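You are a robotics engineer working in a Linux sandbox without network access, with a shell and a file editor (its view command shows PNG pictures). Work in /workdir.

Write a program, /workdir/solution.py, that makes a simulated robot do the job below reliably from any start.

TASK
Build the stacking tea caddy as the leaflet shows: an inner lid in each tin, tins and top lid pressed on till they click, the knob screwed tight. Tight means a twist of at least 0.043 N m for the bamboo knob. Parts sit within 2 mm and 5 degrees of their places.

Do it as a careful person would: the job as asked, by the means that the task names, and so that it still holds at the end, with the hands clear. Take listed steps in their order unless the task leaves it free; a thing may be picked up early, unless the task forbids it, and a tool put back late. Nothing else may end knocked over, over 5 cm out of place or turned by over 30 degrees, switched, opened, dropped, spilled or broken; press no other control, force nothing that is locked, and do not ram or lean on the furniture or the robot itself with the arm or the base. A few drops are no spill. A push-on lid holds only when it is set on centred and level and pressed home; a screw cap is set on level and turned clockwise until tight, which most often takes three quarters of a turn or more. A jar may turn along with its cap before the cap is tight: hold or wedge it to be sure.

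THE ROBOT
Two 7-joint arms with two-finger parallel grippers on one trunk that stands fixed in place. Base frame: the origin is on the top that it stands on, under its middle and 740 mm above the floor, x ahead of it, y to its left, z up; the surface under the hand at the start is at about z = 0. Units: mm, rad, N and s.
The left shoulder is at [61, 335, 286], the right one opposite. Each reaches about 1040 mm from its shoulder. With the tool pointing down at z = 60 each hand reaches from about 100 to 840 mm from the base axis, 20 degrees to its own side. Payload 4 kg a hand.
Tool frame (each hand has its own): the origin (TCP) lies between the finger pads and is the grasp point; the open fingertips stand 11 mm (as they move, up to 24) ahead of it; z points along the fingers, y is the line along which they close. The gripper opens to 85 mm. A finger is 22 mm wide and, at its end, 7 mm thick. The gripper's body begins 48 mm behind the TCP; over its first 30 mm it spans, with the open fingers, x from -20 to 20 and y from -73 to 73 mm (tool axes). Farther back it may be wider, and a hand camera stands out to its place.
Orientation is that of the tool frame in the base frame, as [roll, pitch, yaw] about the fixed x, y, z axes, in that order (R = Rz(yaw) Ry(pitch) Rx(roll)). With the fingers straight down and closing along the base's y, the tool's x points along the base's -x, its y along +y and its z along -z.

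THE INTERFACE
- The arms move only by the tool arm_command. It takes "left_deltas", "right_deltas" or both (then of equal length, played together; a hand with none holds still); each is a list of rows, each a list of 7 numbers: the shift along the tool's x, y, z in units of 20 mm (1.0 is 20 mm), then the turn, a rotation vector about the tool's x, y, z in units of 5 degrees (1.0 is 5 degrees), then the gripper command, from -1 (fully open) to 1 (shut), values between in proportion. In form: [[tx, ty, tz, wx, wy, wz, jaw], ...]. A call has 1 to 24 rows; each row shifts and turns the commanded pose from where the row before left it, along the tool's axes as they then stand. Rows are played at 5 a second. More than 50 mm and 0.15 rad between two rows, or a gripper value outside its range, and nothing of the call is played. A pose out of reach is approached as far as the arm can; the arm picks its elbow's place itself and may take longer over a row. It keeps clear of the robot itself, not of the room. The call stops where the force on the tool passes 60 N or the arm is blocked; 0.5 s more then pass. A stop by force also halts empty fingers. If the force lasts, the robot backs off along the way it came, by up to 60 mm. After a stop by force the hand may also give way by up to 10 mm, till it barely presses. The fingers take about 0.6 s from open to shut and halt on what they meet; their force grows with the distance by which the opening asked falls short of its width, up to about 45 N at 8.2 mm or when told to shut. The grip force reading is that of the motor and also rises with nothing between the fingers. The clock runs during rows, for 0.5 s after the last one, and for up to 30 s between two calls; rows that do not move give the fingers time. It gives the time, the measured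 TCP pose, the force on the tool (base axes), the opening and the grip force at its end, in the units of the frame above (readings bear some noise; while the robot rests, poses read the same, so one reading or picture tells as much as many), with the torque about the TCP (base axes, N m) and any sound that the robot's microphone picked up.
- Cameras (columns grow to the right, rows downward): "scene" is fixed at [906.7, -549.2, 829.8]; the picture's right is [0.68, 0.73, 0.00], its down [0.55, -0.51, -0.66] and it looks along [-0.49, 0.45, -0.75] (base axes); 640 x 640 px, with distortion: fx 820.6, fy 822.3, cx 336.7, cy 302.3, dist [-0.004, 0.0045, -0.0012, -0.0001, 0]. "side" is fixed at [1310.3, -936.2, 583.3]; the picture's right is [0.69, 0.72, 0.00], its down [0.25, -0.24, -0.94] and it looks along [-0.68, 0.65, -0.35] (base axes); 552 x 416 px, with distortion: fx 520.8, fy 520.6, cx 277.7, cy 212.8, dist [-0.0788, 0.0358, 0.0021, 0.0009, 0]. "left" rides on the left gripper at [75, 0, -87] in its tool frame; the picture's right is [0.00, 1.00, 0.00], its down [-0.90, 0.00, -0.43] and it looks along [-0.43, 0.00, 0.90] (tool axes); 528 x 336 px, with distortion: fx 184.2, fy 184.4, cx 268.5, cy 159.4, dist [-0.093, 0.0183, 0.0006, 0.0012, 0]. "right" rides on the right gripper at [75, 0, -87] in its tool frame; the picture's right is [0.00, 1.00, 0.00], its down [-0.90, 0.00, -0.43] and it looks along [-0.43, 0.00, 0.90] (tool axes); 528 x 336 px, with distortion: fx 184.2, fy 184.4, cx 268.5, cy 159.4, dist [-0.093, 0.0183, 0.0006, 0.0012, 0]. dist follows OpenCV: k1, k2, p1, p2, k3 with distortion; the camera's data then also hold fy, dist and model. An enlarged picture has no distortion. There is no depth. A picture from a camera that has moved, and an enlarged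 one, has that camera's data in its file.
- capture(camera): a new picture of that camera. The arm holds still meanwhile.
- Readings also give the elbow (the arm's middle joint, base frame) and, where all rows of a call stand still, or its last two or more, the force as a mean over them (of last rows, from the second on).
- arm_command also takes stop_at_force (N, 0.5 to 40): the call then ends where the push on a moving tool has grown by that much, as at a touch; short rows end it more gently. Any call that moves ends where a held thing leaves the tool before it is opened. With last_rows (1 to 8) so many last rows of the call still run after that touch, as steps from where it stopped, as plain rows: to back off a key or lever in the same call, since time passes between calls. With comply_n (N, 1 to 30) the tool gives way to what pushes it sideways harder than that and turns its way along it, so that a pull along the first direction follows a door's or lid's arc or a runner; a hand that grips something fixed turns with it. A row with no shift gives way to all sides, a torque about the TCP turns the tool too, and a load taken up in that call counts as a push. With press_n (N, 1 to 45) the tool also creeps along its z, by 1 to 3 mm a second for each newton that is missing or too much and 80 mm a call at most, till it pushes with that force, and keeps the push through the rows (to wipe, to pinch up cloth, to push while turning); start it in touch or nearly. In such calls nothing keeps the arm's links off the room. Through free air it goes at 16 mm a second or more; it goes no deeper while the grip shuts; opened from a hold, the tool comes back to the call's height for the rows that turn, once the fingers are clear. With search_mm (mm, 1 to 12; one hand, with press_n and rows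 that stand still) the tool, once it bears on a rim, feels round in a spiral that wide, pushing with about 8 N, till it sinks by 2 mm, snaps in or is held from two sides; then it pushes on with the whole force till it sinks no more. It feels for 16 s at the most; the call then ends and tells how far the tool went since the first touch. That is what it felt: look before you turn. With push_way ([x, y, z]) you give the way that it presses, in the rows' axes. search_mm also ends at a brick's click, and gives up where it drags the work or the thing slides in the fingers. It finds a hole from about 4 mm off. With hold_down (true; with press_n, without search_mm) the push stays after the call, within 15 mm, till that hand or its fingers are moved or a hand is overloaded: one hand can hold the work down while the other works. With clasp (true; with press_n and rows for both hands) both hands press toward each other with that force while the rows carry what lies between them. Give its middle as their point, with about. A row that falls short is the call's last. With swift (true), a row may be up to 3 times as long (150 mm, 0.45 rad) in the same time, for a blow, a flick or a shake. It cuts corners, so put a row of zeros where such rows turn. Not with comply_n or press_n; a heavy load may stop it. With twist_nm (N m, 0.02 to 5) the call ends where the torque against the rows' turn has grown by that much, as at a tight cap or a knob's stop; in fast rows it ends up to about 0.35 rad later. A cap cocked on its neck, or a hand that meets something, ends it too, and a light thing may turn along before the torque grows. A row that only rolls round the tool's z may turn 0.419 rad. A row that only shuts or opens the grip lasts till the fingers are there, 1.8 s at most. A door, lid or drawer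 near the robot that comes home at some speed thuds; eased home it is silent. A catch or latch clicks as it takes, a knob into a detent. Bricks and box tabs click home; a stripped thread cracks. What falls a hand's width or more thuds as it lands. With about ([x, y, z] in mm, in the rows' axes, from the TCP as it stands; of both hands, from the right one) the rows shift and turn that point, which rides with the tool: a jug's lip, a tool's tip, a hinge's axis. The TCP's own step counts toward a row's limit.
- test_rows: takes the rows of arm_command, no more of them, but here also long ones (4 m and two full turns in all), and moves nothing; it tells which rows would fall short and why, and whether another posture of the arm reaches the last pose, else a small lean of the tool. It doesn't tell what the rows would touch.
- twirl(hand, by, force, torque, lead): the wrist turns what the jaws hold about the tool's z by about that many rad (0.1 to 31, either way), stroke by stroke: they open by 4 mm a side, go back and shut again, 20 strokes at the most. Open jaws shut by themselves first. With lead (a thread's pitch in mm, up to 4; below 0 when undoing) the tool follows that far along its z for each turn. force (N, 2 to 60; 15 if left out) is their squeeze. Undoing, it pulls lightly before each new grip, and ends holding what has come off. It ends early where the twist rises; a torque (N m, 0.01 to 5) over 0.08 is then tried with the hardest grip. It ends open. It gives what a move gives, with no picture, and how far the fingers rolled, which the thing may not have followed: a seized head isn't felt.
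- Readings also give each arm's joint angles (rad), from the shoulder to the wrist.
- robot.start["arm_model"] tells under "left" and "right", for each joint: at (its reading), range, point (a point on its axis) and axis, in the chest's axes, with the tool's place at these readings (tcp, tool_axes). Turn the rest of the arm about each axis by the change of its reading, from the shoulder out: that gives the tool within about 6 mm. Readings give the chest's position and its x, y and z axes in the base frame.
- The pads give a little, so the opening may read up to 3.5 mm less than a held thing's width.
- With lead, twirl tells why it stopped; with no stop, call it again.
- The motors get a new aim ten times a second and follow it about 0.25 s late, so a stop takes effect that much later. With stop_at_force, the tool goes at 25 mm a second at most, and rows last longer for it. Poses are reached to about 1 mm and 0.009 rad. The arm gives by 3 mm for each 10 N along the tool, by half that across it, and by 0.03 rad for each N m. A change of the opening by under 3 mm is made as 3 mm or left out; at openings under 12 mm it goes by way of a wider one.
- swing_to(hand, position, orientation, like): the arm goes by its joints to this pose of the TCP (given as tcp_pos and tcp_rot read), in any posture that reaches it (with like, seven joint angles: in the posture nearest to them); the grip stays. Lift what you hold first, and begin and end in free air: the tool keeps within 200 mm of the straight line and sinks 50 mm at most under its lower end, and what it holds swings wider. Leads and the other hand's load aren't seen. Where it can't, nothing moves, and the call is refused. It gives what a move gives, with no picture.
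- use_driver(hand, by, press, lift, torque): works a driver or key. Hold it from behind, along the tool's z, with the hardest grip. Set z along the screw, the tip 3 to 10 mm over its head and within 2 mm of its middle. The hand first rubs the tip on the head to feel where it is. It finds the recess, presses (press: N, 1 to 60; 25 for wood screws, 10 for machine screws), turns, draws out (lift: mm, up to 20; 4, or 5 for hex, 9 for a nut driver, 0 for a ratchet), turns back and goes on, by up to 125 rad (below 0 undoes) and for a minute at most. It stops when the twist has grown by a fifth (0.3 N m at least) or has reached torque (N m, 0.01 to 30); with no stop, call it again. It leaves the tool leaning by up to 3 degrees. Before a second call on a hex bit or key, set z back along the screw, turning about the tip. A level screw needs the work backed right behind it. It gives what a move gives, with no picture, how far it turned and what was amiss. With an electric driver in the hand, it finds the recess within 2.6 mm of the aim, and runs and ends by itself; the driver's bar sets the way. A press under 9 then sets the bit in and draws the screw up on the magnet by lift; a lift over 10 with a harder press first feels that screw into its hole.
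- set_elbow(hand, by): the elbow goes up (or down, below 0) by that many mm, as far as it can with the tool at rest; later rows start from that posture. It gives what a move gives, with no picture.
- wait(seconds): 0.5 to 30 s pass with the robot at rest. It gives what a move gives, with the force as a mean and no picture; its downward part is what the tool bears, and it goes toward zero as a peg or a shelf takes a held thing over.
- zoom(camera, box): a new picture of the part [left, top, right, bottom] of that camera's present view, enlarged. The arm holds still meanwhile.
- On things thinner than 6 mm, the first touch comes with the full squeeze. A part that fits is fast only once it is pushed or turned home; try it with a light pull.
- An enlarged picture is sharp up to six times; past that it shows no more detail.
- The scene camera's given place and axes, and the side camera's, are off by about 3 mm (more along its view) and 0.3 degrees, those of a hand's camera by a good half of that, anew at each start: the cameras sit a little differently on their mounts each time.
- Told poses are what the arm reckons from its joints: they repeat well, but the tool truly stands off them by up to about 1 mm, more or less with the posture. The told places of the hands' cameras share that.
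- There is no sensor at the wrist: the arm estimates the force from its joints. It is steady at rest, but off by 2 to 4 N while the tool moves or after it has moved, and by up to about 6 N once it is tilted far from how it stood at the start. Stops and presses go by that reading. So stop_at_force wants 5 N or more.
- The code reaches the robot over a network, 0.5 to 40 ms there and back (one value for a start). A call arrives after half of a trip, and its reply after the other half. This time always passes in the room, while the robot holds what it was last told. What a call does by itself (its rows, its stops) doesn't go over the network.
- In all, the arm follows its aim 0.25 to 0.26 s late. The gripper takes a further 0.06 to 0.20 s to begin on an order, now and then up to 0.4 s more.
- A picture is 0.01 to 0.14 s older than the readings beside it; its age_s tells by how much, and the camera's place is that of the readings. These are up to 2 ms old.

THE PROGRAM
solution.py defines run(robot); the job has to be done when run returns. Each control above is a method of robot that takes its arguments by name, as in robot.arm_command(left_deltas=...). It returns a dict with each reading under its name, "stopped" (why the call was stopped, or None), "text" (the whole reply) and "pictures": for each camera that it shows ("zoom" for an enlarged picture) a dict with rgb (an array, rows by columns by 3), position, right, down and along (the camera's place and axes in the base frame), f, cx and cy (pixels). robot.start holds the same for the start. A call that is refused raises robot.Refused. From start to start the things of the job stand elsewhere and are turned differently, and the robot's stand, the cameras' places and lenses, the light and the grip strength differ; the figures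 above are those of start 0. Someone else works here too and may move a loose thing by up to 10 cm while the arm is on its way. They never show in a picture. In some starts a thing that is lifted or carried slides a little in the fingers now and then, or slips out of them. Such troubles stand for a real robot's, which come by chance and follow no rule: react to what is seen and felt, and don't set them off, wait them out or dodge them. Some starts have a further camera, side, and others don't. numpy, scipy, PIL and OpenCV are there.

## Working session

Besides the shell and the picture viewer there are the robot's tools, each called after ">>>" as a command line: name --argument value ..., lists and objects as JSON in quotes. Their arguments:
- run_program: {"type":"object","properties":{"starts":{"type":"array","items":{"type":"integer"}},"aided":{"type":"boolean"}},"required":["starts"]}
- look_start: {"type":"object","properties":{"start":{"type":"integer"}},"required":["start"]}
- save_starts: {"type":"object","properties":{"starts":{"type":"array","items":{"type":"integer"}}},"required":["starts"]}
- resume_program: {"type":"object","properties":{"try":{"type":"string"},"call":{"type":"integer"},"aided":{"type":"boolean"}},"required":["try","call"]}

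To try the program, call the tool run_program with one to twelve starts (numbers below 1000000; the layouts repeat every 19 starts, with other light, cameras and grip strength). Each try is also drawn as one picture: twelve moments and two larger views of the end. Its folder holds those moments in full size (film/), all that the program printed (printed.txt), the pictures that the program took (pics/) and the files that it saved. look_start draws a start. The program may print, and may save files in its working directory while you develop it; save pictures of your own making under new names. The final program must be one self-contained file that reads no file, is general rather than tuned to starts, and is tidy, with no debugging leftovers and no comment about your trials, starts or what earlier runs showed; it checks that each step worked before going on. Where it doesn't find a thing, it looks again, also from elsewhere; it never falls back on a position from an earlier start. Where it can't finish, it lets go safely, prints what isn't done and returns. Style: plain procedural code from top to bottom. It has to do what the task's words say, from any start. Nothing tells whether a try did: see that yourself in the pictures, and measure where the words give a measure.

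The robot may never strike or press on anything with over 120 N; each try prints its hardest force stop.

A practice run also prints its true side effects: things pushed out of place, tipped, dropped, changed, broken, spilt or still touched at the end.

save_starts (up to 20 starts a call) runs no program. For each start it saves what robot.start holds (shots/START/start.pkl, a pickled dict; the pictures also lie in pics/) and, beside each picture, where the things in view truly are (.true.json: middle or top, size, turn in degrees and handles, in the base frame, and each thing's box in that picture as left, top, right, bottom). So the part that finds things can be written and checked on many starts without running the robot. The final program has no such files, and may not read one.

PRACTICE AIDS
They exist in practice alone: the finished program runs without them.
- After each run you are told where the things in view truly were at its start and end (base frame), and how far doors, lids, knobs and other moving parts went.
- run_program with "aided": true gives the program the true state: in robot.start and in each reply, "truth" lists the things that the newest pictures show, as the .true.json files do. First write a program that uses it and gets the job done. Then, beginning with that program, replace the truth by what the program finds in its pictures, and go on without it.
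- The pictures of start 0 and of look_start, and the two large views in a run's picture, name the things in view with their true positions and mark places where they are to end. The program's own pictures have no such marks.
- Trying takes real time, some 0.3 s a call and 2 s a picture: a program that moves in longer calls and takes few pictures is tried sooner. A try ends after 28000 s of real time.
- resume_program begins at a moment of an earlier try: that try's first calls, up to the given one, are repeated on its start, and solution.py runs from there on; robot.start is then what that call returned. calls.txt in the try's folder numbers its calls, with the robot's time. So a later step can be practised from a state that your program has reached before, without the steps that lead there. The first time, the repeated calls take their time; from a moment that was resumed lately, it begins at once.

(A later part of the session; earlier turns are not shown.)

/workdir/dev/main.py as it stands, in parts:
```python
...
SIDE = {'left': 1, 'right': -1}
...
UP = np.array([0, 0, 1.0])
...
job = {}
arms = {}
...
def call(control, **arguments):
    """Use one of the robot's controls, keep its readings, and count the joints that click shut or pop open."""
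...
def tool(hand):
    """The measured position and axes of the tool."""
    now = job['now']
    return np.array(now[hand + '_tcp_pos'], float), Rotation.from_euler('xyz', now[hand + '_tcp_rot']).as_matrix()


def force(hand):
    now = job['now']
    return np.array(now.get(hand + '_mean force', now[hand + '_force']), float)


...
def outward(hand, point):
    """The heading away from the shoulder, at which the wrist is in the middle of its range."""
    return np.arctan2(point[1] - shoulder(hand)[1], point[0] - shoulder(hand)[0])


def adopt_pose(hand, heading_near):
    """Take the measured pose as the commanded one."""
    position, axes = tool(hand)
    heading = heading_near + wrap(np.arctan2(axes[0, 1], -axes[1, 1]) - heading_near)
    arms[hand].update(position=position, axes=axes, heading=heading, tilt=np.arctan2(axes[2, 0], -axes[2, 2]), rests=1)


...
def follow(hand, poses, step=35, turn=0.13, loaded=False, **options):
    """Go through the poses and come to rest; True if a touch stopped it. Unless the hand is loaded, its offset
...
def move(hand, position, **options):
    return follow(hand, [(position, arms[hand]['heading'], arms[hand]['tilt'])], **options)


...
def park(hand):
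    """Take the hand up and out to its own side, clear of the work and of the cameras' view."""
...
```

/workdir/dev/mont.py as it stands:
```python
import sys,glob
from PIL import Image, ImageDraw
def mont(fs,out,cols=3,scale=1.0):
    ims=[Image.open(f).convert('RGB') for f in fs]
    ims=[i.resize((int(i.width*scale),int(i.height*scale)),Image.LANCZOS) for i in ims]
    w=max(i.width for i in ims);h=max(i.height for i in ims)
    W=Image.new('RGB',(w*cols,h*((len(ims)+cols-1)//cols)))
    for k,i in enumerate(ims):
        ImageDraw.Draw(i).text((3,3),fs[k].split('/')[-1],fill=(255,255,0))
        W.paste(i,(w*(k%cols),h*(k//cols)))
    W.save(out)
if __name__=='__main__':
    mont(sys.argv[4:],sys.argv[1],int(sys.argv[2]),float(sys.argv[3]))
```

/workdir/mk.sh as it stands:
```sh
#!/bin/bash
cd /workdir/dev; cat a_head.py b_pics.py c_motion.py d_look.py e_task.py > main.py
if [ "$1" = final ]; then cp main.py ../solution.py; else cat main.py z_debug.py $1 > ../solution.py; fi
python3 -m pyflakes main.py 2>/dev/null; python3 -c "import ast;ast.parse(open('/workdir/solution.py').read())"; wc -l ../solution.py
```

>>> run_program --starts '[1,2,4,8,9,14]' --aided true

```text
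start 1: the program ran to its end; ended at 731 s after 450 calls; force stops 0; side effects: none; picture: runs/029_start1/film.png
truly, at the start (base frame, mm): inner lid middle [316.0, -81.0, 8.0], turned 159.0 degrees; inner lid middle [211.0, 12.0, 8.0], turned 96.0 degrees; inner lid middle [553.0, 86.0, 8.0], turned 26.0 degrees; green stacking tin middle [686.0, -144.0, 29.0], turned 7.0 degrees; red stacking tin middle [413.0, 99.0, 29.0], turned 154.0 degrees; blue stacking tin middle [257.0, -177.0, 29.0], turned -126.0 degrees; top lid middle [508.0, -192.0, 17.0], turned -56.0 degrees; bamboo knob middle [677.0, -258.0, 13.0], turned 132.0 degrees; leaflet middle [453.0, 277.0, 133.0], turned -3.0 degrees; bamboo caddy foot middle [470.0, -50.0, 19.0], turned 0.0 degrees
truly, at the end (base frame, mm): inner lid middle [470.0, -49.0, 129.0], turned 158.0 degrees; inner lid middle [470.0, -49.0, 82.0], turned 58.0 degrees; inner lid middle [470.0, -48.0, 177.0], turned 10.0 degrees; green stacking tin middle [470.0, -49.0, 51.0], turned 23.0 degrees; red stacking tin middle [470.0, -49.0, 99.0], turned 136.0 degrees; blue stacking tin middle [470.0, -49.0, 147.0], turned -101.0 degrees; top lid middle [470.0, -49.0, 183.0], turned -51.0 degrees; bamboo knob middle [470.0, -49.0, 202.0], turned 160.0 degrees
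-0.6 -1.8] tilt 0
[130 216]   feel False [ 0.5 -0.5  3. ] F [0.3 0.5 5.6]
[133 219]   stack left blue tin m 0.54 [470.6 -49.6  -1.5] tilt 0.6 err [-0.3 -0.7 -1. ] tilt 0
[135 222]   feel True [ 0.2 -0.9  5.8] F [ 0.3 -0.7  0.7]
[140 228]   !! heard: snap, pop
[141 230]   !! heard: snap
[142 231]   press True steps 6 clicks 3 z 198.0 w 40.0
[143 232]   !! stopped in row 3 (left hand): the held thing left the tool; the commanded pose is now the measured one
[145 236]   see inner lid m 0.62 [553.8  85.2   8.2] tilt 0.0 err [ 0.8 -0.8  0.2] tilt 0
[145 236] GRASP inner lid left [553.8  85.2  30. ] turn 0 tilt 0
[150 246]   held inner lid m 0.46 moved [-0.6  0.7  1.8] pitch 0.2 w 12.8 err [ 0.1 -0.9 -2. ] tilt 0
[155 252]   feel True [-0.5 -0.4  3.6] F [0.  1.2 1.1]
[158 255]   stack left inner lid m 0.62 [469.9 -49.3  -1.9] tilt 0.5 err [-0.  -0.3 -1.7] tilt 0
[160 258]   see top lid m 0.50 [ 508.1 -192.5   16.5] tilt 0.0 err [ 0.1 -0.5 -0.5] tilt 0
[160 258] GRASP top lid left [ 508.1 -192.5   22. ] turn 0 tilt 0
[165 269]   held top lid m 0.53 moved [-1.2  0.8  0.9] pitch -0.1 w 56.4 err [-0.8 -0.2 -1.3] tilt 1
[167 272]   feel False [ 0.4 -0.3  3.1] F [1.  0.7 4.2]
[170 276]   stack left top lid m 0.57 [470.1 -49.5  -2.5] tilt 0.2 err [-0.9 -0.5 -2. ] tilt 0
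[175 282]   feel True [ 0.1 -0.5  6.3] F [-0.1  0.5  0.7]
[181 289]   !! heard: snap
[182 290]   press True steps 6 clicks 4 z 213.4 w 24.4
[188 304]   stack right top lid m 0.58 [469.4 -49.9  -1.3] tilt 0.5 err [-1.7 -0.9 -1.8] tilt 0
[190 308]   see knob m 0.50 [ 676.  -257.9   12.5] tilt 0.0 err [-1.   0.1 -0.5] tilt 0
[190 308] GRASP knob right [ 676.  -257.9   28.5] turn 0 tilt 0
[195 318]   held knob m 0.60 moved [-0.4  1.2 -0.1] pitch -0.3 w 27.6 err [-0.4 -0.6  0.3] tilt 0
[198 322]   feel True [0.7 0.1 4.8] F [-0.4 -1.2 -0.1]
[201 325]   stack right knob m 0.60 [469.5 -49.3  -0. ] tilt 0.4 err [-0.4 -0.3 -0. ] tilt 0
[203 327]   stack right knob m 0.59 [469.6 -49.2   0.2] tilt 0.6 err [-0.3 -0.2  0.2] tilt 0
[210 344]   stack left knob m 0.53 [470.3 -49.2  -0.4] tilt 0.2 err [ 0.3 -0.2 -0.4] tilt 0
[444 720]   stack right knob m 0.57 [471.  -48.8  -3.2] tilt 0.2 err [1.  0.1 2.8] tilt 0
[446 723]   feel True [-0.1  0.1  4.3] F [-0.1 -0.2 -0.7]
[447 724]   press True steps 0 clicks 4 z 238.2 w 13.6
The caddy is built.
[450 731] END twists 55 13 -2 1 1 -16 -3 -1 13 -1 1 2 -1 1 0 0 0 1 -1 2 8 -1 3 -8 0 2 -1 -1 2 -7 14 -1 -3 4 -2 -1 6 0 1 0 0 0 1 2 -7 3 -4 -1 0 -16 -3 14 2 -1 23 22 clicks 4 cpu 16

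start 2: the program ran to its end; ended at 292 s after 178 calls; force stops 0; side effects: none; picture: runs/029_start2/film.png
truly, at the start (base frame, mm): inner lid middle [365.0, 65.0, 8.0], turned -144.0 degrees; inner lid middle [329.0, -224.0, 8.0], turned 108.0 degrees; inner lid middle [470.0, 74.0, 8.0], turned 57.0 degrees; green stacking tin middle [757.0, 72.0, 29.0], turned 71.0 degrees; red stacking tin middle [353.0, -24.0, 29.0], turned 4.0 degrees; blue stacking tin middle [221.0, 16.0, 29.0], turned 16.0 degrees; top lid middle [462.0, -163.0, 17.0], turned 98.0 degrees; bamboo knob middle [593.0, 1.0, 13.0], turned -67.0 degrees; leaflet middle [555.0, 270.0, 133.0], turned 2.0 degrees; bamboo caddy foot middle [470.0, -50.0, 19.0], turned 0.0 degrees
truly, at the end (base frame, mm): inner lid middle [471.0, -51.0, 81.0], turned -116.0 degrees; inner lid middle [471.0, -51.0, 180.0], turned 129.0 degrees; inner lid middle [471.0, -51.0, 129.0], turned 61.0 degrees; green stacking tin middle [470.0, -51.0, 51.0], turned 49.0 degrees; red stacking tin middle [470.0, -51.0, 99.0], turned 12.0 degrees; blue stacking tin middle [470.0, -51.0, 147.0], turned 36.0 degrees; top lid middle [462.0, -163.0, 17.0], turned 98.0 degrees; bamboo knob middle [593.0, 1.0, 13.0], turned -67.0 degrees
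inner lid m 0.65 [470.6 -50.4  -1.5] tilt 0.5 err [ 0.6  0.6 -1.3] tilt 0
[91 159]   see red tin m 0.59 [354.  -23.5  28.5] tilt 0.0 err [ 1.   0.5 -0.5] tilt 0
[91 159] GRASP red tin left [354.  -23.5  42. ] turn 0 tilt 0
[96 168]   held red tin m 0.56 moved [-0.1 -0.8 -0.1] pitch -0.1 w 56.4 err [ 0.7  0.9 -0.7] tilt 0
[101 175]   feel True [0.5 0.  4. ] F [ 0.5 -1.6  2.8]
[104 177]   stack left red tin m 0.59 [470.8 -50.6  -1.4] tilt 0.2 err [-0.2  0.4 -0.9] tilt 0
[109 184]   feel True [-0.1 -0.2  5.4] F [ 1.  -1.5  1.9]
[118 195]   !! heard: snap
[119 197]   press True steps 9 clicks 2 z 149.3 w 40.9
[120 198]   !! stopped in row 3 (left hand): the held thing left the tool; the commanded pose is now the measured one
[122 200]   see inner lid m 0.66 [470.9  73.9   8.2] tilt 0.0 err [ 0.9 -0.1  0.2] tilt 0
[122 200] GRASP inner lid left [470.9  73.9  30. ] turn -15 tilt 0
[127 209]   held inner lid m 0.54 moved [-0.4 -0.5  1.2] pitch 0.4 w 12.4 err [ 0.3  1.1 -2.2] tilt 0
[129 213]   feel True [ 0.4 -0.6  6.4] F [ 0.  -0.8  2.1]
[132 216]   stack left inner lid m 0.66 [470.7 -50.2  -1.5] tilt 0.3 err [-0.3  0.8 -1.3] tilt 0
[134 219]   see blue tin m 0.63 [221.3  16.8  28.5] tilt 0.0 err [ 0.3  0.8 -0.5] tilt 0
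[134 219] GRASP blue tin left [221.3  16.8  42. ] turn 0 tilt 0
[139 229]   held blue tin m 0.55 moved [-0.2 -0.7  1. ] pitch 0.0 w 56.1 err [ 0.4  0.7 -0.8] tilt 0
[141 233]   feel True [-0.2 -0.5  4. ] F [ 1.8 -1.6  3.7]
[144 236]   stack left blue tin m 0.59 [470.7 -50.8  -1.3] tilt 0.3 err [ 0.7  0.1 -0.8] tilt 0
[146 239]   feel True [ 0.7 -0.1  5.5] F [ 0.  -2.2  3. ]
[151 245]   !! heard: snap
[152 246]   press True steps 5 clicks 3 z 197.1 w 42.8
[158 254]   see inner lid m 0.66 [ 329.8 -223.5    8.2] tilt 0.0 err [0.8 0.5 0.2] tilt 0
[161 263]   stack left blue tin m 0.61 [470.6 -50.8  -0.4] tilt 0.3 err [ 0.7  0.1 -0.9] tilt 0
[163 266]   see inner lid m 0.75 [ 329.2 -224.1    8.2] tilt 0.0 err [ 0.2 -0.1  0.2] tilt 0
[163 266] GRASP inner lid left [ 329.2 -224.1   30. ] turn 0 tilt 0
[168 276]   held inner lid m 0.50 moved [-0.3 -0.6  1.4] pitch -0.1 w 12.7 err [-0.2  0.7 -0.6] tilt 0
[173 283]   feel True [0.2 0.4 6.9] F [ 1.8 -0.5  3.3]
[176 285]   stack left inner lid m 0.60 [470.6 -50.2   0.8] tilt 5.5 err [-0.   0.8 -2. ] tilt 5
Stopped: the inner lid does not sit right. Not done: put on the inner lid, put on the top lid, put on the knob, screw the knob tight, check that all joints are shut.
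[178 292] END twists 0 clicks 3 cpu 18

start 4: the program ran to its end; ended at 153 s after 85 calls; force stops 0; side effects: none; picture: runs/029_start4/film.png
truly, at the start (base frame, mm): inner lid middle [565.0, 109.0, 8.0], turned -107.0 degrees; inner lid middle [666.0, 147.0, 8.0], turned 151.0 degrees; inner lid middle [248.0, -19.0, 8.0], turned -34.0 degrees; green stacking tin middle [214.0, -140.0, 29.0], turned -14.0 degrees; red stacking tin middle [505.0, -74.0, 29.0], turned 110.0 degrees; blue stacking tin middle [645.0, -60.0, 29.0], turned 32.0 degrees; top lid middle [281.0, 106.0, 17.0], turned -2.0 degrees; bamboo knob middle [357.0, -66.0, 13.0], turned 21.0 degrees; leaflet middle [511.0, -269.0, 133.0], turned 171.0 degrees; bamboo caddy foot middle [430.0, 50.0, 19.0], turned -180.0 degrees
truly, at the end (base frame, mm): inner lid middle [565.0, 109.0, 8.0], turned -107.0 degrees; inner lid middle [431.0, 50.0, 84.0], turned 131.0 degrees; inner lid middle [248.0, -19.0, 8.0], turned -34.0 degrees; green stacking tin middle [431.0, 50.0, 51.0], turned 20.0 degrees; red stacking tin middle [505.0, -74.0, 29.0], turned 110.0 degrees; blue stacking tin middle [645.0, -60.0, 29.0], turned 32.0 degrees; top lid middle [281.0, 106.0, 17.0], turned -2.0 degrees; bamboo knob middle [357.0, -66.0, 13.0], turned 21.0 degrees
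0.55 [272.1 101.6  16.5] tilt 0.0 err [-8.9 -4.4 -0.5] tilt 0
[13 18]   see knob m 0.58 [348.  -73.1  12.5] tilt 0.0 err [-9.  -7.1 -0.5] tilt 0
[14 18]   see inner lid m 0.69 [661.4 142.1   8.2] tilt 0.0 err [-4.6 -4.9  0.2] tilt 0
[15 18]   see inner lid m 0.67 [559.6 103.7   8.2] tilt 0.0 err [-5.4 -5.3  0.2] tilt 0
[16 18]   see inner lid m 0.61 [238.7 -24.6   8.2] tilt 0.0 err [-9.3 -5.6  0.2] tilt 0
[21 37]   stack left foot m 0.48 [430.7  50.8   1.2] tilt 0.7 err [ 0.8  0.8 -2.3] tilt 0
[24 44]   stack left foot m 0.40 [430.3  54.5   5.7] tilt 0.8 err [0.2 4.4 2.2] tilt 0
[26 48]   stack left foot m 0.45 [429.9  52.    1.3] tilt 1.3 err [-0.2  2.1 -2.2] tilt 0
[26 48] CAL left [429.8  52.4   0. ] [-1.   0.8  2.7]
[33 65]   stack right foot m 0.46 [431.1  51.3   2.6] tilt 1.3 err [ 1.   1.3 -0.9] tilt 0
[36 72]   stack right foot m 0.47 [428.7  50.2   3. ] tilt 0.4 err [-1.3  0.1 -0.5] tilt 0
[38 76]   stack right foot m 0.48 [429.8  52.1   3.3] tilt 0.8 err [-0.3  2.  -0.2] tilt 0
[38 76] CAL right [430.   50.7   0. ] [-0.6  1.2  3. ]
[43 89]   stack left foot m 0.44 [428.8  52.   -1.2] tilt 1.1 err [-1.4  2.  -4.7] tilt 0
[45 93]   see green tin m 0.46 [ 214.1 -137.2   28.5] tilt 0.0 err [ 0.1  2.8 -0.5] tilt 0
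[45 93] GRASP green tin left [ 214.1 -137.2   42. ] turn 0 tilt 0
[50 103]   held green tin m 0.51 moved [ 0.  -1.4  1.9] pitch 0.1 w 56.1 err [-1.3  1.9 -2.4] tilt 0
[55 110]   feel True [0.3 0.  2. ] F [0.4 0.5 0.8]
[58 112]   stack left green tin m 0.50 [428.7  52.2  -3.1] tilt 0.4 err [-2.4  2.2 -2.6] tilt 0
[61 116]   feel True [ 0.9 -0.7  5.3] F [-0.7  0.   2. ]
[66 123]   !! heard: snap
[67 124]   !! stopped in row 6 (left hand): the held thing left the tool; the commanded pose is now the measured one
[67 124]   press True steps 5 clicks 1 z 102.3 w 43.2
[70 128]   see inner lid m 0.62 [664.4 148.7   8.2] tilt 0.0 err [-1.6  1.7  0.2] tilt 0
[70 128] GRASP inner lid left [664.4 148.7  30. ] turn 0 tilt 0
[75 137]   held inner lid m 0.56 moved [-1.1 -1.1  2.6] pitch 0.2 w 12.9 err [-1.5  2.1 -2.6] tilt 0
[80 144]   feel True [0.2 0.6 7.1] F [-1.4  0.2  1.6]
[83 146]   stack left inner lid m 0.63 [428.5  52.4  -0.4] tilt 4.8 err [-2.4  2.8 -3.2] tilt 5
Stopped: the inner lid does not sit right. Not done: put on the inner lid, put on the red tin, put on the inner lid, put on the blue tin, put on the inner lid, put on the top lid, put on the knob, screw the knob tight, check that all joints are shut.
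[85 153] END twists 0 clicks 1 cpu 11

start 8: the program ran to its end; ended at 869 s after 525 calls; force stops 0; side effects: none; picture: runs/029_start8/film.png
truly, at the start (base frame, mm): inner lid middle [370.0, 191.0, 8.0], turned -17.0 degrees; inner lid middle [423.0, 274.0, 8.0], turned 161.0 degrees; inner lid middle [270.0, -224.0, 8.0], turned 144.0 degrees; green stacking tin middle [433.0, -112.0, 29.0], turned 124.0 degrees; red stacking tin middle [282.0, 170.0, 29.0], turned 129.0 degrees; blue stacking tin middle [132.0, 174.0, 29.0], turned -50.0 degrees; top lid middle [395.0, -204.0, 17.0], turned -157.0 degrees; bamboo knob middle [355.0, 18.0, 13.0], turned 99.0 degrees; leaflet middle [605.0, -99.0, 133.0], turned -90.0 degrees; bamboo caddy foot middle [250.0, 30.0, 19.0], turned -90.0 degrees
truly, at the end (base frame, mm): inner lid middle [248.0, 31.0, 178.0], turned 158.0 degrees; green stacking tin middle [249.0, 31.0, 51.0], turned 156.0 degrees; red stacking tin middle [249.0, 31.0, 99.0], turned 125.0 degrees; blue stacking tin middle [249.0, 31.0, 147.0], turned -55.0 degrees; top lid middle [249.0, 31.0, 183.0], turned -157.0 degrees; bamboo knob middle [249.0, 31.0, 202.0], turned 58.0 degrees
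e inner lid m 0.16 [ 794.4 -246.7    8.2] tilt 0.0 err [524.4 -22.7   0.2] tilt 0
[203 338]   see inner lid m 0.08 [232.9 309.3   8.2] tilt 0.0 err [-37.1 533.3   0.2] tilt 0
[214 366]   see inner lid m 0.61 [ 269.9 -224.3    8.2] tilt 0.0 err [-0.1 -0.3  0.2] tilt 0
[220 383]   stack left blue tin m 0.57 [248.4  32.2  -0.3] tilt 0.2 err [-1.6  1.1 -0.8] tilt 0
[222 387]   see inner lid m 0.62 [ 269.1 -223.8    8.2] tilt 0.0 err [-0.9  0.2  0.2] tilt 0
[222 387] GRASP inner lid left [ 269.1 -223.8   30. ] turn 0 tilt 0
[227 396]   held inner lid m 0.51 moved [-1.   1.1  1.1] pitch 0.4 w 12.8 err [-1.6  0.5 -1.5] tilt 0
[229 399]   feel True [-0.1  0.2  4.6] F [-0.4 -0.1  1.3]
[232 402]   stack left inner lid m 0.57 [248.8  32.    0.5] tilt 2.4 err [-1.3 -0.1 -0.2] tilt 0
[234 407]   see top lid m 0.55 [ 393.8 -203.2   16.5] tilt 0.0 err [-1.2  0.8 -0.5] tilt 0
[234 407] GRASP top lid left [ 393.8 -203.2   22. ] turn 0 tilt 0
[239 417]   held top lid m 0.59 moved [-0.   0.9  0.6] pitch -0.1 w 56.4 err [-1.7  0.5 -0.8] tilt 0
[244 424]   feel True [-0.1 -0.5  4.2] F [-0.7  0.9  1.4]
[247 426]   stack left top lid m 0.60 [248.2  32.   -1.2] tilt 0.5 err [-1.8  1.1 -0.7] tilt 0
[249 430]   feel True [ 0.5 -0.7  6.1] F [-1.2  1.4  0.7]
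[252 433]   !! heard: snap
[253 435]   press True steps 3 clicks 4 z 215.7 w 24.0
[258 442]   see knob m 0.65 [361.8  16.8  12.5] tilt 0.0 err [ 6.8 -1.2 -0.5] tilt 0
[261 449]   stack left top lid m 0.57 [248.3  32.4  -1.1] tilt 0.6 err [-1.7  1.5 -1.6] tilt 0
[263 452]   see knob m 0.46 [353.4  19.   12.5] tilt 0.0 err [-1.6  1.  -0.5] tilt 0
[263 452] GRASP knob left [353.4  19.   28.5] turn 30 tilt 0
[268 463]   held knob m 0.52 moved [ 1.   0.8 -0.3] pitch -0.4 w 27.6 err [-1.8  0.5 -0.2] tilt 0
[270 467]   feel True [-0.2 -1.   5.1] F [-1.4  0.2  0.8]
[273 469]   stack left knob m 0.64 [247.5  31.2  -0.2] tilt 0.2 err [-1.5  0.2 -0.2] tilt 0
[275 471]   stack left knob m 0.63 [247.4  31.3  -0.1] tilt 0.3 err [-1.7  0.2 -0.1] tilt 0
[282 487]   stack right knob m 0.59 [247.5  30.4   0.1] tilt 0.5 err [-0.5 -0.6  0.1] tilt 0
[516 854]   stack left knob m 0.66 [247.3  31.3  -6.1] tilt 0.1 err [-1.7  0.3 -0.1] tilt 0
[521 861]   feel True [ 0.1 -0.6  5. ] F [-1.1 -0.4  1.9]
[522 862]   press True steps 0 clicks 4 z 239.2 w 13.6
The caddy is built.
[525 869] END twists 55 2 5 -6 6 -2 6 -16 4 -6 0 -8 -2 0 -11 2 -1 -9 3 -2 -7 1 -12 0 3 4 -5 2 -1 -4 3 0 1 -6 -2 7 -5 11 -5 3 -9 0 4 -7 -1 3 -6 12 2 2 -3 11 1 -8 18 23 clicks 4 cpu 22

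start 9: the program ran to its end; ended at 569 s after 287 calls; force stops 0; side effects: none; picture: runs/029_start9/film.png
truly, at the start (base frame, mm): inner lid middle [389.0, -81.0, 8.0], turned -154.0 degrees; inner lid middle [275.0, -40.0, 8.0], turned 28.0 degrees; inner lid middle [425.0, 25.0, 8.0], turned -122.0 degrees; green stacking tin middle [871.0, -44.0, 29.0], turned 22.0 degrees; red stacking tin middle [511.0, -226.0, 29.0], turned -163.0 degrees; blue stacking tin middle [327.0, -315.0, 29.0], turned 24.0 degrees; top lid middle [712.0, -58.0, 17.0], turned 22.0 degrees; bamboo knob middle [743.0, 27.0, 13.0], turned -40.0 degrees; leaflet middle [547.0, 241.0, 133.0], turned 0.0 degrees; bamboo caddy foot middle [520.0, -100.0, 19.0], turned 0.0 degrees
truly, at the end (base frame, mm): inner lid middle [389.0, -81.0, 8.0], turned -154.0 degrees; inner lid middle [275.0, -40.0, 8.0], turned 28.0 degrees; inner lid middle [425.0, 25.0, 8.0], turned -122.0 degrees; green stacking tin middle [871.0, -44.0, 29.0], turned 22.0 degrees; red stacking tin middle [511.0, -226.0, 29.0], turned -163.0 degrees; blue stacking tin middle [327.0, -315.0, 29.0], turned 24.0 degrees; top lid middle [712.0, -58.0, 17.0], turned 22.0 degrees; bamboo knob middle [743.0, 27.0, 13.0], turned -40.0 degrees
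-0.3] tilt 0.9 err [-1.1  0.  -3.8] tilt 0
[212 419]   see green tin m 0.00 [869.2 -42.8  28.5] tilt 0.0 err [-1.8  1.2 -0.5] tilt 0
[217 427]   see green tin m 0.61 [872.4 -36.4  28.5] tilt 0.0 err [ 1.4  7.6 -0.5] tilt 0
[220 436]   stack right foot m 0.48 [ 519.2 -100.1   -0.3] tilt 1.0 err [-0.9 -0.1 -3.8] tilt 0
[222 439]   see green tin m 0.00 [869.5 -43.2  28.5] tilt 0.0 err [-1.5  0.8 -0.5] tilt 0
[227 447]   see green tin m 0.61 [872.4 -36.4  28.5] tilt 0.0 err [ 1.4  7.6 -0.5] tilt 0
[230 456]   stack right foot m 0.48 [ 519.2 -100.1   -0.2] tilt 0.9 err [-0.9 -0.2 -3.7] tilt 0
[232 459]   see green tin m 0.00 [869.6 -43.   28.5] tilt 0.0 err [-1.4  1.  -0.5] tilt 0
the green tin could not be found from close by; trying again
[238 468]   see green tin m 0.61 [872.4 -36.4  28.5] tilt 0.0 err [ 1.4  7.6 -0.5] tilt 0
[241 477]   stack right foot m 0.48 [ 519.2 -100.1   -0.5] tilt 1.1 err [-1.  -0.1 -4. ] tilt 0
[243 480]   see green tin m 0.00 [869.8 -42.9  28.5] tilt 0.0 err [-1.2  1.1 -0.5] tilt 0
[248 488]   see green tin m 0.61 [872.4 -36.4  28.5] tilt 0.0 err [ 1.4  7.6 -0.5] tilt 0
[251 497]   stack right foot m 0.48 [ 519.2 -100.2   -0.1] tilt 0.9 err [-0.9 -0.2 -3.6] tilt 0
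[253 500]   see green tin m 0.00 [869.5 -43.   28.5] tilt 0.0 err [-1.5  1.  -0.5] tilt 0
[258 508]   see green tin m 0.61 [872.4 -36.4  28.5] tilt 0.0 err [ 1.4  7.6 -0.5] tilt 0
[261 516]   stack right foot m 0.47 [ 519.1 -100.2   -0.4] tilt 1.0 err [-1.1 -0.2 -3.9] tilt 0
[263 520]   see green tin m 0.00 [869.6 -43.1  28.5] tilt 0.0 err [-1.4  0.9 -0.5] tilt 0
[268 528]   see green tin m 0.61 [872.4 -36.4  28.5] tilt 0.0 err [ 1.4  7.6 -0.5] tilt 0
[271 536]   stack right foot m 0.47 [ 518.9 -100.1   -0.4] tilt 0.8 err [-1.2 -0.1 -3.9] tilt 0
[273 540]   see green tin m 0.00 [869.4 -43.   28.5] tilt 0.0 err [-1.6  1.  -0.5] tilt 0
[278 548]   see green tin m 0.61 [872.4 -36.4  28.5] tilt 0.0 err [ 1.4  7.6 -0.5] tilt 0
[281 556]   stack right foot m 0.48 [ 519.2 -100.3   -0.3] tilt 0.8 err [-1.  -0.3 -3.8] tilt 0
[283 560]   see green tin m 0.00 [869.4 -43.1  28.5] tilt 0.0 err [-1.6  0.9 -0.5] tilt 0
the green tin could not be found from close by; trying again
Stopped: the green tin could not be put on. Not done: put on the green tin, put on the inner lid, put on the red tin, put on the inner lid, put on the blue tin, put on the inner lid, put on the top lid, put on the knob, screw the knob tight, check that all joints are shut.
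[287 569] END twists 0 clicks 0 cpu 59

start 14: the program ran to its end; ended at 259 s after 167 calls; force stops 0; side effects: none; picture: runs/029_start14/film.png
truly, at the start (base frame, mm): inner lid middle [258.0, -115.0, 8.0], turned -28.0 degrees; inner lid middle [101.0, -95.0, 8.0], turned -61.0 degrees; inner lid middle [561.0, -160.0, 8.0], turned 36.0 degrees; green stacking tin middle [455.0, -173.0, 29.0], turned -73.0 degrees; red stacking tin middle [377.0, 117.0, 29.0], turned 158.0 degrees; blue stacking tin middle [240.0, 6.0, 29.0], turned -44.0 degrees; top lid middle [631.0, -53.0, 17.0], turned -8.0 degrees; bamboo knob middle [591.0, 4.0, 14.0], turned 139.0 degrees; bamboo caddy foot middle [420.0, -50.0, 19.0], turned 0.0 degrees; leaflet middle [697.0, 235.0, 20.0], turned 11.0 degrees
truly, at the end (base frame, mm): inner lid middle [420.0, -49.0, 129.0], turned -42.0 degrees; inner lid middle [419.0, -49.0, 180.0], turned -65.0 degrees; inner lid middle [419.0, -50.0, 81.0], turned 55.0 degrees; green stacking tin middle [419.0, -49.0, 51.0], turned -86.0 degrees; red stacking tin middle [419.0, -49.0, 99.0], turned 142.0 degrees; blue stacking tin middle [419.0, -49.0, 147.0], turned -67.0 degrees; top lid middle [631.0, -53.0, 17.0], turned -8.0 degrees; bamboo knob middle [591.0, 4.0, 14.0], turned 139.0 degrees
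err [-1.5 -0.2 -0.5] tilt 0
[75 121] GRASP red tin right [375.5 116.8  42. ] turn 0 tilt 0
[80 130]   held red tin m 0.48 moved [-1.3 -0.7  1.6] pitch -0.3 w 56.4 err [-1.7 -0.8 -1. ] tilt 0
[84 136]   feel True [ 0.2 -0.   3.2] F [ 0.3 -0.3  2. ]
[87 138]   stack right red tin m 0.56 [418.8 -49.3  -2. ] tilt 0.6 err [-1.3 -0.4 -1.5] tilt 0
[91 143]   feel True [0.5 0.4 5.6] F [ 1.  -1.   2.8]
[95 148]   !! heard: snap
[96 149]   press True steps 4 clicks 2 z 151.1 w 43.2
[99 154]   see inner lid m 0.62 [ 256.9 -114.3    8.2] tilt 0.0 err [-1.1  0.7  0.2] tilt 0
[99 154] GRASP inner lid right [ 256.9 -114.3   30. ] turn 0 tilt 0
[104 163]   held inner lid m 0.54 moved [-1.1 -0.9  1.6] pitch 0.1 w 12.2 err [-1.5  0.2 -1.3] tilt 0
[106 166]   feel True [-0.3 -0.1  4.1] F [ 0.4 -0.7  1.8]
[109 169]   stack right inner lid m 0.54 [419.  -49.5  -0.6] tilt 2.5 err [-0.8  0.4 -0.4] tilt 0
[111 172]   see blue tin m 0.62 [239.6   5.7  28.5] tilt 0.0 err [-0.4 -0.3 -0.5] tilt 0
[111 172] GRASP blue tin right [239.6   5.7  42. ] turn 0 tilt 0
[116 181]   held blue tin m 0.49 moved [-0.5 -0.5  1.1] pitch -0.8 w 56.4 err [-0.8  0.3 -0.9] tilt 1
[121 188]   feel True [-0.3  0.   3.1] F [0.3 0.7 1.7]
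[124 191]   stack right blue tin m 0.59 [418.1 -49.7  -1.5] tilt 0.5 err [-0.8  0.5 -1. ] tilt 0
[126 194]   feel True [0.4 0.1 5.6] F [ 1.6 -0.7  2.1]
[131 200]   !! heard: snap
[132 201]   !! stopped in row 6 (right hand): the held thing left the tool; the commanded pose is now the measured one
[132 201]   press True steps 5 clicks 3 z 197.8 w 43.2
[138 215]   stack left blue tin m 0.66 [418.3 -48.3  -0.4] tilt 0.3 err [-1.7  0.6 -0.9] tilt 0
[140 219]   see inner lid m 0.70 [ 99.8 -94.7   8.2] tilt 0.0 err [-1.2  0.3  0.2] tilt 0
[140 219] GRASP inner lid left [ 99.8 -94.7  30. ] turn 45 tilt 0
[145 228]   held inner lid m 0.53 moved [-1.  -0.2  0.9] pitch -0.1 w 12.9 err [-0.9  0.8 -1.3] tilt 0
[147 231]   feel True [-0.3 -0.4  7.7] F [-0.1  0.   1.5]
[152 238]   feel True [-0.7 -0.2  7.6] F [0.  0.4 1.4]
[157 244]   feel True [-0.3 -0.5  8. ] F [0.7 0.  0.3]
[160 248]   feel True [-0.1 -0.2  7.8] F [-1.  -0.8  1.5]
[162 251]   feel True [ 0.1 -0.2  6.9] F [ 0.4 -1.1  2.3]
[165 253]   stack left inner lid m 0.59 [417.3 -47.4  -1.2] tilt 7.0 err [-1.9  2.1 -3.9] tilt 13
Stopped: the inner lid does not sit right. Not done: put on the inner lid, put on the top lid, put on the knob, screw the knob tight, check that all joints are shut.
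[167 260] END twists 0 clicks 3 cpu 9
```

```bash
cd /workdir; f() { ls runs/029_start$1/pics/*zoom.png | tail -$2 | head -1; }; python3 dev/mont.py /tmp/m.png 2 1 $(f 9 1) $(f 2 1) $(f 4 1) $(f 14 1) $(f 2 2) $(f 14 2); cat dev/lib1.py | head -60
```

```text
import numpy as np, json, pickle
from scipy.spatial.transform import Rotation
np.set_printoptions(precision=2,suppress=True,linewidth=170)
SIDE={'left':1,'right':-1}
ARM={}
G={}
class Trouble(Exception): pass
def frame(heading,tilt=0.0):
    return Rotation.from_euler('ZY',[heading,-tilt]).as_matrix()@np.diag([1.,-1,-1])
def wrap(a): return (a+np.pi)%(2*np.pi)-np.pi
def tcp(h):
    r=G['r']; return np.array(r[h+'_tcp_pos'],float),Rotation.from_euler('xyz',r[h+'_tcp_rot']).as_matrix()
def force(h): return np.array(G['r'].get(h+'_mean force',G['r'][h+'_force']),float)
def azimuth(h,p): return np.arctan2(p[1]-330*SIDE[h],p[0]-60)
def resync(h,near=None):
    a=ARM[h]; p,R=tcp(h)
    hd=np.arctan2(R[0,1],-R[1,1])
    near=a['heading'] if near is None else near
    a.update(p=p,R=R,heading=near+wrap(hd-near),tilt=np.arctan2(R[2,0],-R[2,2]),n=1)
def init(robot):
    G['robot']=robot; G['r']=r=robot.start
    for h in SIDE:
        ARM[h]=dict(jaw=1.0 if r[h+'_gripper_force']>10 else 1-2*min(1,r[h+'_gripper_width']/85))
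        resync(h,azimuth(h,tcp(h)[0])-SIDE[h]*r[h+'_joint angles'][6])
def rows_along(h,path,step=40,turn=0.13):
    a=ARM[h]; p,R,hd,tl=a['p'],a['R'],a['heading'],a['tilt']; rows=[]
    for p1,h1,t1 in path:
        p1=np.array(p1,float)
        n=int(max(1,np.ceil(np.linalg.norm(p1-p)/step),np.ceil(np.hypot(h1-hd,t1-tl)/turn)))
        for k in range(1,n+1):
            R1=frame(hd+(h1-hd)*k/n,tl+(t1-tl)*k/n)
            w=np.degrees(Rotation.from_matrix(R.T@R1).as_rotvec())/5
            rows.append([float(x) for x in (*(R.T@(p1-p)/n/20),*w,a['jaw'])]); R=R1
        p,hd,tl=p1,h1,t1
    return rows
def extra(r):
    keep=[l for l in r['text'].split('\n') if not l.startswith(('left_','right_','chest','clock','left joints','right joints'))]
    return ' | '.join(keep).replace('the force on the tool changed by as much as was asked; the commanded pose now lies on the row\'s line, as far along as the tool got','FORCE')
def show(h,tag=''):
    r=G['r'];p,R=tcp(h)
    print(tag,'t',r['clock'],p,'F',force(h),'Tz',r[h+'_wrist_torque'][2],'w',r[h+'_gripper_width'],extra(r)[:260])
def play(h,rows,**kw):
    for i in range(0,len(rows),24):
        G['r']=r=G['robot'].arm_command(**{h+'_deltas':rows[i:i+24]},**kw)
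        if 'out of reach' in r['text']: raise Trouble(r['text'])
        if r['stopped']: break
    return r
def move(h,p,heading=None,tilt=None,step=40,turn=0.13,free=True,tag=None,**kw):
    a=ARM[h]; p=np.array(p,float)
    heading=a['heading'] if heading is None else heading; tilt=a['tilt'] if tilt is None else tilt
    r=play(h,rows_along(h,[(p,heading,tilt)],step,turn),**kw)
    R=frame(heading,tilt); pm,Rm=tcp(h)
    a.update(p=p,R=R,heading=heading,tilt=tilt)
    if r['stopped']:
        if 'stop_at_force' not in kw and 'twist_nm' not in kw: raise Trouble(r['text'])
        if 'twist_nm' in kw: resync(h)
        else: a['p']=np.r_[p[:2],pm[2]]
    elif free and not kw:
        a['n']=min(a['n']+1,4)
        a['p']=p+(pm-p)/a['n']
```

View /tmp/m.png

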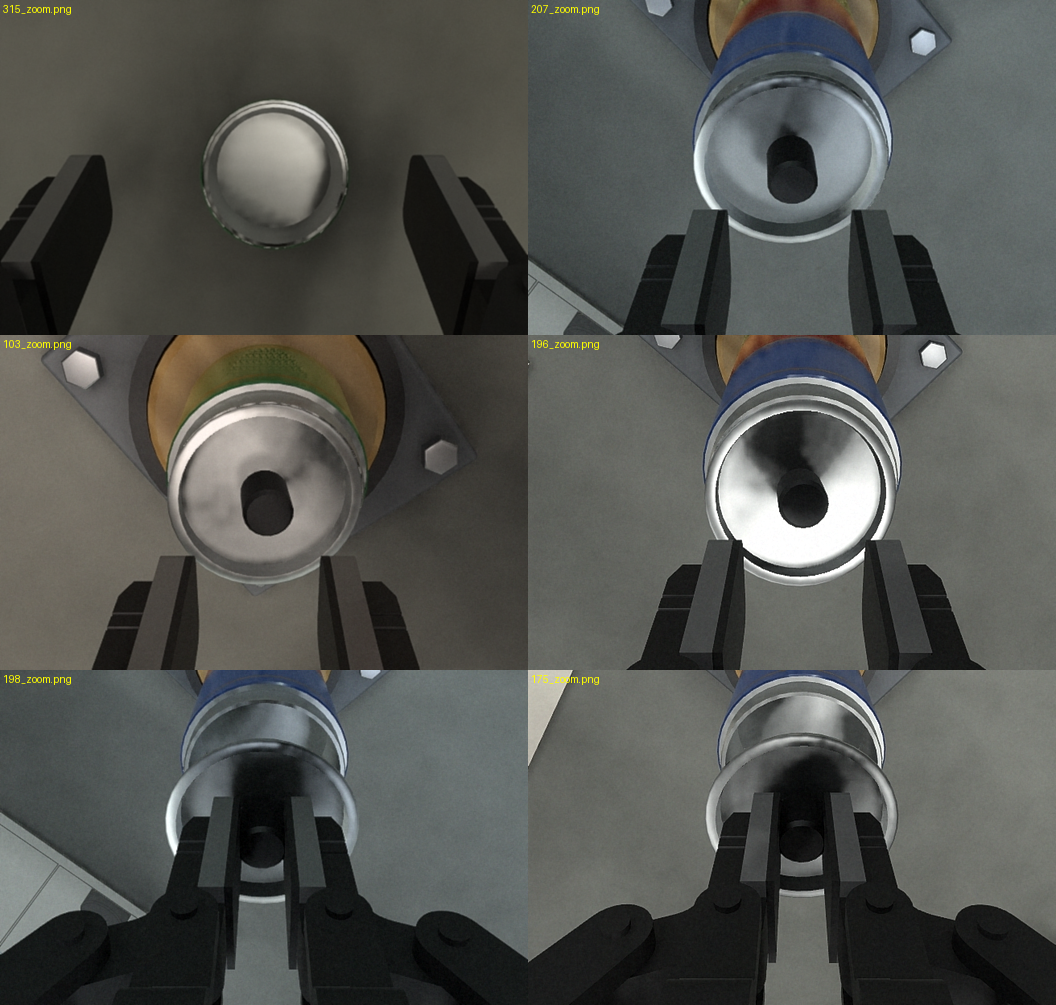

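```bash
cd /workdir; cat > dev/x1.py <<'E'

def _init(robot):
    job.update(robot=robot, now=robot.start, clicks=0, loose=[], axis={}, grey={}, cameras={}, height=31, last=('foot', 0))
    for hand in SIDE:
        arms[hand] = {'opening': 85, 'parked': False, 'mount error': np.zeros(3), 'taken from': None, 'pressing': False}
        adopt_pose(hand, outward(hand, tool(hand)[0]) - SIDE[hand] * robot.start[hand + '_joint angles'][6])
def run(robot):
    _init(robot); np.set_printoptions(precision=2)
    h='left'; park('right')
    P=np.array([470,-50,280.]); follow(h,[(P,outward(h,P),0)]); move(h,P); move(h,P)
    def sh(t): print(t, tool(h)[0]-arms[h]['position'], np.degrees(Rotation.from_matrix(tool(h)[1]@arms[h]['axes'].T).as_rotvec()), force(h), job['now'][h+'_wrist_torque'], job['now']['right_tcp_pos'], job['now']['right_wrist_torque'])
    for i in range(4): move(h,arms[h]['position'],loaded=True); sh('still')
    for i in range(5): move(h,arms[h]['position']-UP*.3,loaded=True); sh('0.3')
    for i in range(6): move(h,arms[h]['position']-UP*1,loaded=True); sh('1')
    for i in range(6): move(h,arms[h]['position']-UP*3,loaded=True); sh('3')
    for i in range(3):
        move(h,arms[h]['position']+UP*15,loaded=True); sh('up15')
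        move(h,arms[h]['position']-UP*15,step=3,stop_at_force=7); sh('feel15')
        move(h,arms[h]['position'],loaded=True); sh('still')
    for i in range(6): move(h,arms[h]['position']+[.4,0,0],loaded=True); sh('x.4')
    for i in range(3): call('wait',seconds=2); sh('wait')
    print(job['now']['text'])
E
./mk.sh x1.py
```

```text
992 ../solution.py
```

>>> run_program --starts '[1]' --aided true

```text
start 1: the program ran to its end; ended at 65 s after 45 calls; force stops 0; side effects: none; picture: runs/030_start1/film.png
truly, at the start (base frame, mm): inner lid middle [316.0, -81.0, 8.0], turned 159.0 degrees; inner lid middle [211.0, 12.0, 8.0], turned 96.0 degrees; inner lid middle [553.0, 86.0, 8.0], turned 26.0 degrees; green stacking tin middle [686.0, -144.0, 29.0], turned 7.0 degrees; red stacking tin middle [413.0, 99.0, 29.0], turned 154.0 degrees; blue stacking tin middle [257.0, -177.0, 29.0], turned -126.0 degrees; top lid middle [508.0, -192.0, 17.0], turned -56.0 degrees; bamboo knob middle [677.0, -258.0, 13.0], turned 132.0 degrees; leaflet middle [453.0, 277.0, 133.0], turned -3.0 degrees; bamboo caddy foot middle [470.0, -50.0, 19.0], turned 0.0 degrees
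truly, at the end (base frame, mm): inner lid middle [316.0, -81.0, 8.0], turned 159.0 degrees; inner lid middle [211.0, 12.0, 8.0], turned 96.0 degrees; inner lid middle [553.0, 86.0, 8.0], turned 26.0 degrees; green stacking tin middle [686.0, -144.0, 29.0], turned 7.0 degrees; red stacking tin middle [413.0, 99.0, 29.0], turned 154.0 degrees; blue stacking tin middle [257.0, -177.0, 29.0], turned -126.0 degrees; top lid middle [508.0, -192.0, 17.0], turned -56.0 degrees; bamboo knob middle [677.0, -258.0, 13.0], turned 132.0 degrees; bamboo caddy foot middle [470.0, -50.0, 19.0], turned 0.0 degrees; leaflet middle [453.0, 277.0, 133.0], turned -3.0 degrees
400.5] [-0.05, 0.13, -0.12]
still [ 0.3  -0.08  0.28] [ 0.01  0.15 -0.09] [2.29 0.4  0.08] [-0.04, 0.25, 0.0] [259.9, -520.0, 400.5] [-0.06, 0.14, -0.13]
up15 [ 0.5  -0.18  0.08] [ 0.01  0.15 -0.09] [ 0.62  1.04 -1.8 ] [-0.11, 0.15, -0.11] [259.9, -520.0, 400.5] [-0.08, 0.17, -0.13]
feel15 [ 0.5  -0.27 -0.32] [ 0.01  0.15 -0.09] [ 0.5 -0.7  0.9] [0.07, 0.06, -0.03] [259.9, -520.0, 400.5] [-0.06, 0.13, -0.13]
still [ 0.5  -0.27  0.08] [ 0.01  0.15 -0.09] [ 0.36 -0.68  0.84] [0.1, 0.04, 0.0] [259.9, -520.0, 400.5] [-0.06, 0.13, -0.13]
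x.4 [ 0.1  -0.27 -0.02] [ 0.01  0.15 -0.09] [ 0.35 -0.67  0.82] [0.05, 0.05, -0.02] [259.9, -520.0, 400.5] [-0.05, 0.14, -0.13]
x.4 [ 0.8  -0.08 -0.02] [ 0.01  0.15 -0.09] [-0.28  0.24  0.75] [-0.14, -0.1, -0.06] [259.9, -520.0, 400.5] [-0.06, 0.17, -0.13]
x.4 [ 0.3  -0.08 -0.02] [ 0.01  0.15 -0.09] [-0.55  0.6   0.74] [-0.15, -0.1, -0.06] [259.9, -520.0, 400.5] [-0.06, 0.15, -0.13]
x.4 [-0.1  -0.08 -0.02] [ 0.01  0.15 -0.09] [-0.54  0.61  0.71] [-0.13, -0.08, -0.06] [259.9, -520.0, 400.5] [-0.04, 0.15, -0.13]
x.4 [ 0.9  -0.08 -0.12] [ 0.01  0.15 -0.09] [-0.28  0.84  0.64] [-0.18, -0.12, -0.06] [259.9, -520.0, 400.5] [-0.05, 0.15, -0.13]
x.4 [ 0.4  -0.08 -0.02] [ 0.01  0.15 -0.09] [-0.35  0.85  0.62] [-0.18, -0.08, -0.07] [259.9, -520.0, 400.5] [-0.03, 0.16, -0.13]
wait [ 0.4  -0.18 -0.02] [ 0.01  0.15 -0.09] [-0.33  0.84  0.64] [-0.16, -0.07, -0.05] [259.9, -520.0, 400.5] [-0.07, 0.12, -0.12]
wait [ 0.4  -0.08 -0.02] [ 0.01  0.15 -0.09] [-0.32  0.84  0.65] [-0.2, -0.06, -0.06] [259.9, -520.0, 400.5] [-0.05, 0.14, -0.12]
wait [ 0.4  -0.18 -0.02] [ 0.01  0.15 -0.09] [-0.33  0.84  0.67] [-0.19, -0.08, -0.07] [259.9, -520.0, 400.5] [-0.06, 0.14, -0.12]
clock: 64.5
left_tcp_pos: [472.8, -50.2, 254.4]
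left_tcp_rot: [3.14, 0.002, -0.749]
left_force: [-0.3, 0.9, 0.5]
left_mean force: [-0.33, 0.84, 0.67]
left_wrist_torque: [-0.19, -0.08, -0.07]
left_gripper_width: 85.2
left_gripper_force: 0.0
left_joint angles: [0.724, 0.644, -0.035, 1.114, 0.021, 1.386, -0.007]
left_elbow: [253.0, 167.0, 621.9]
right_tcp_pos: [259.9, -520.0, 400.5]
right_tcp_rot: [3.141, -0.002, -0.757]
right_force: [-1.0, -0.2, -0.8]
right_mean force: [-0.99, -0.19, -0.81]
right_wrist_torque: [-0.06, 0.14, -0.12]
right_gripper_width: 85.2
right_gripper_force: 0.1
right_joint angles: [-1.611, -0.106, -0.728, 1.628, -0.072, 1.59, 0.126]
right_elbow: [55.0, -281.0, 704.2]
chest position: [0.1, -0.0, 285.8]
chest axes: [[1.0, 0.0, 0.0], [0.0, 1.0, 0.0], [0.0, 0.0, 1.0]]
```

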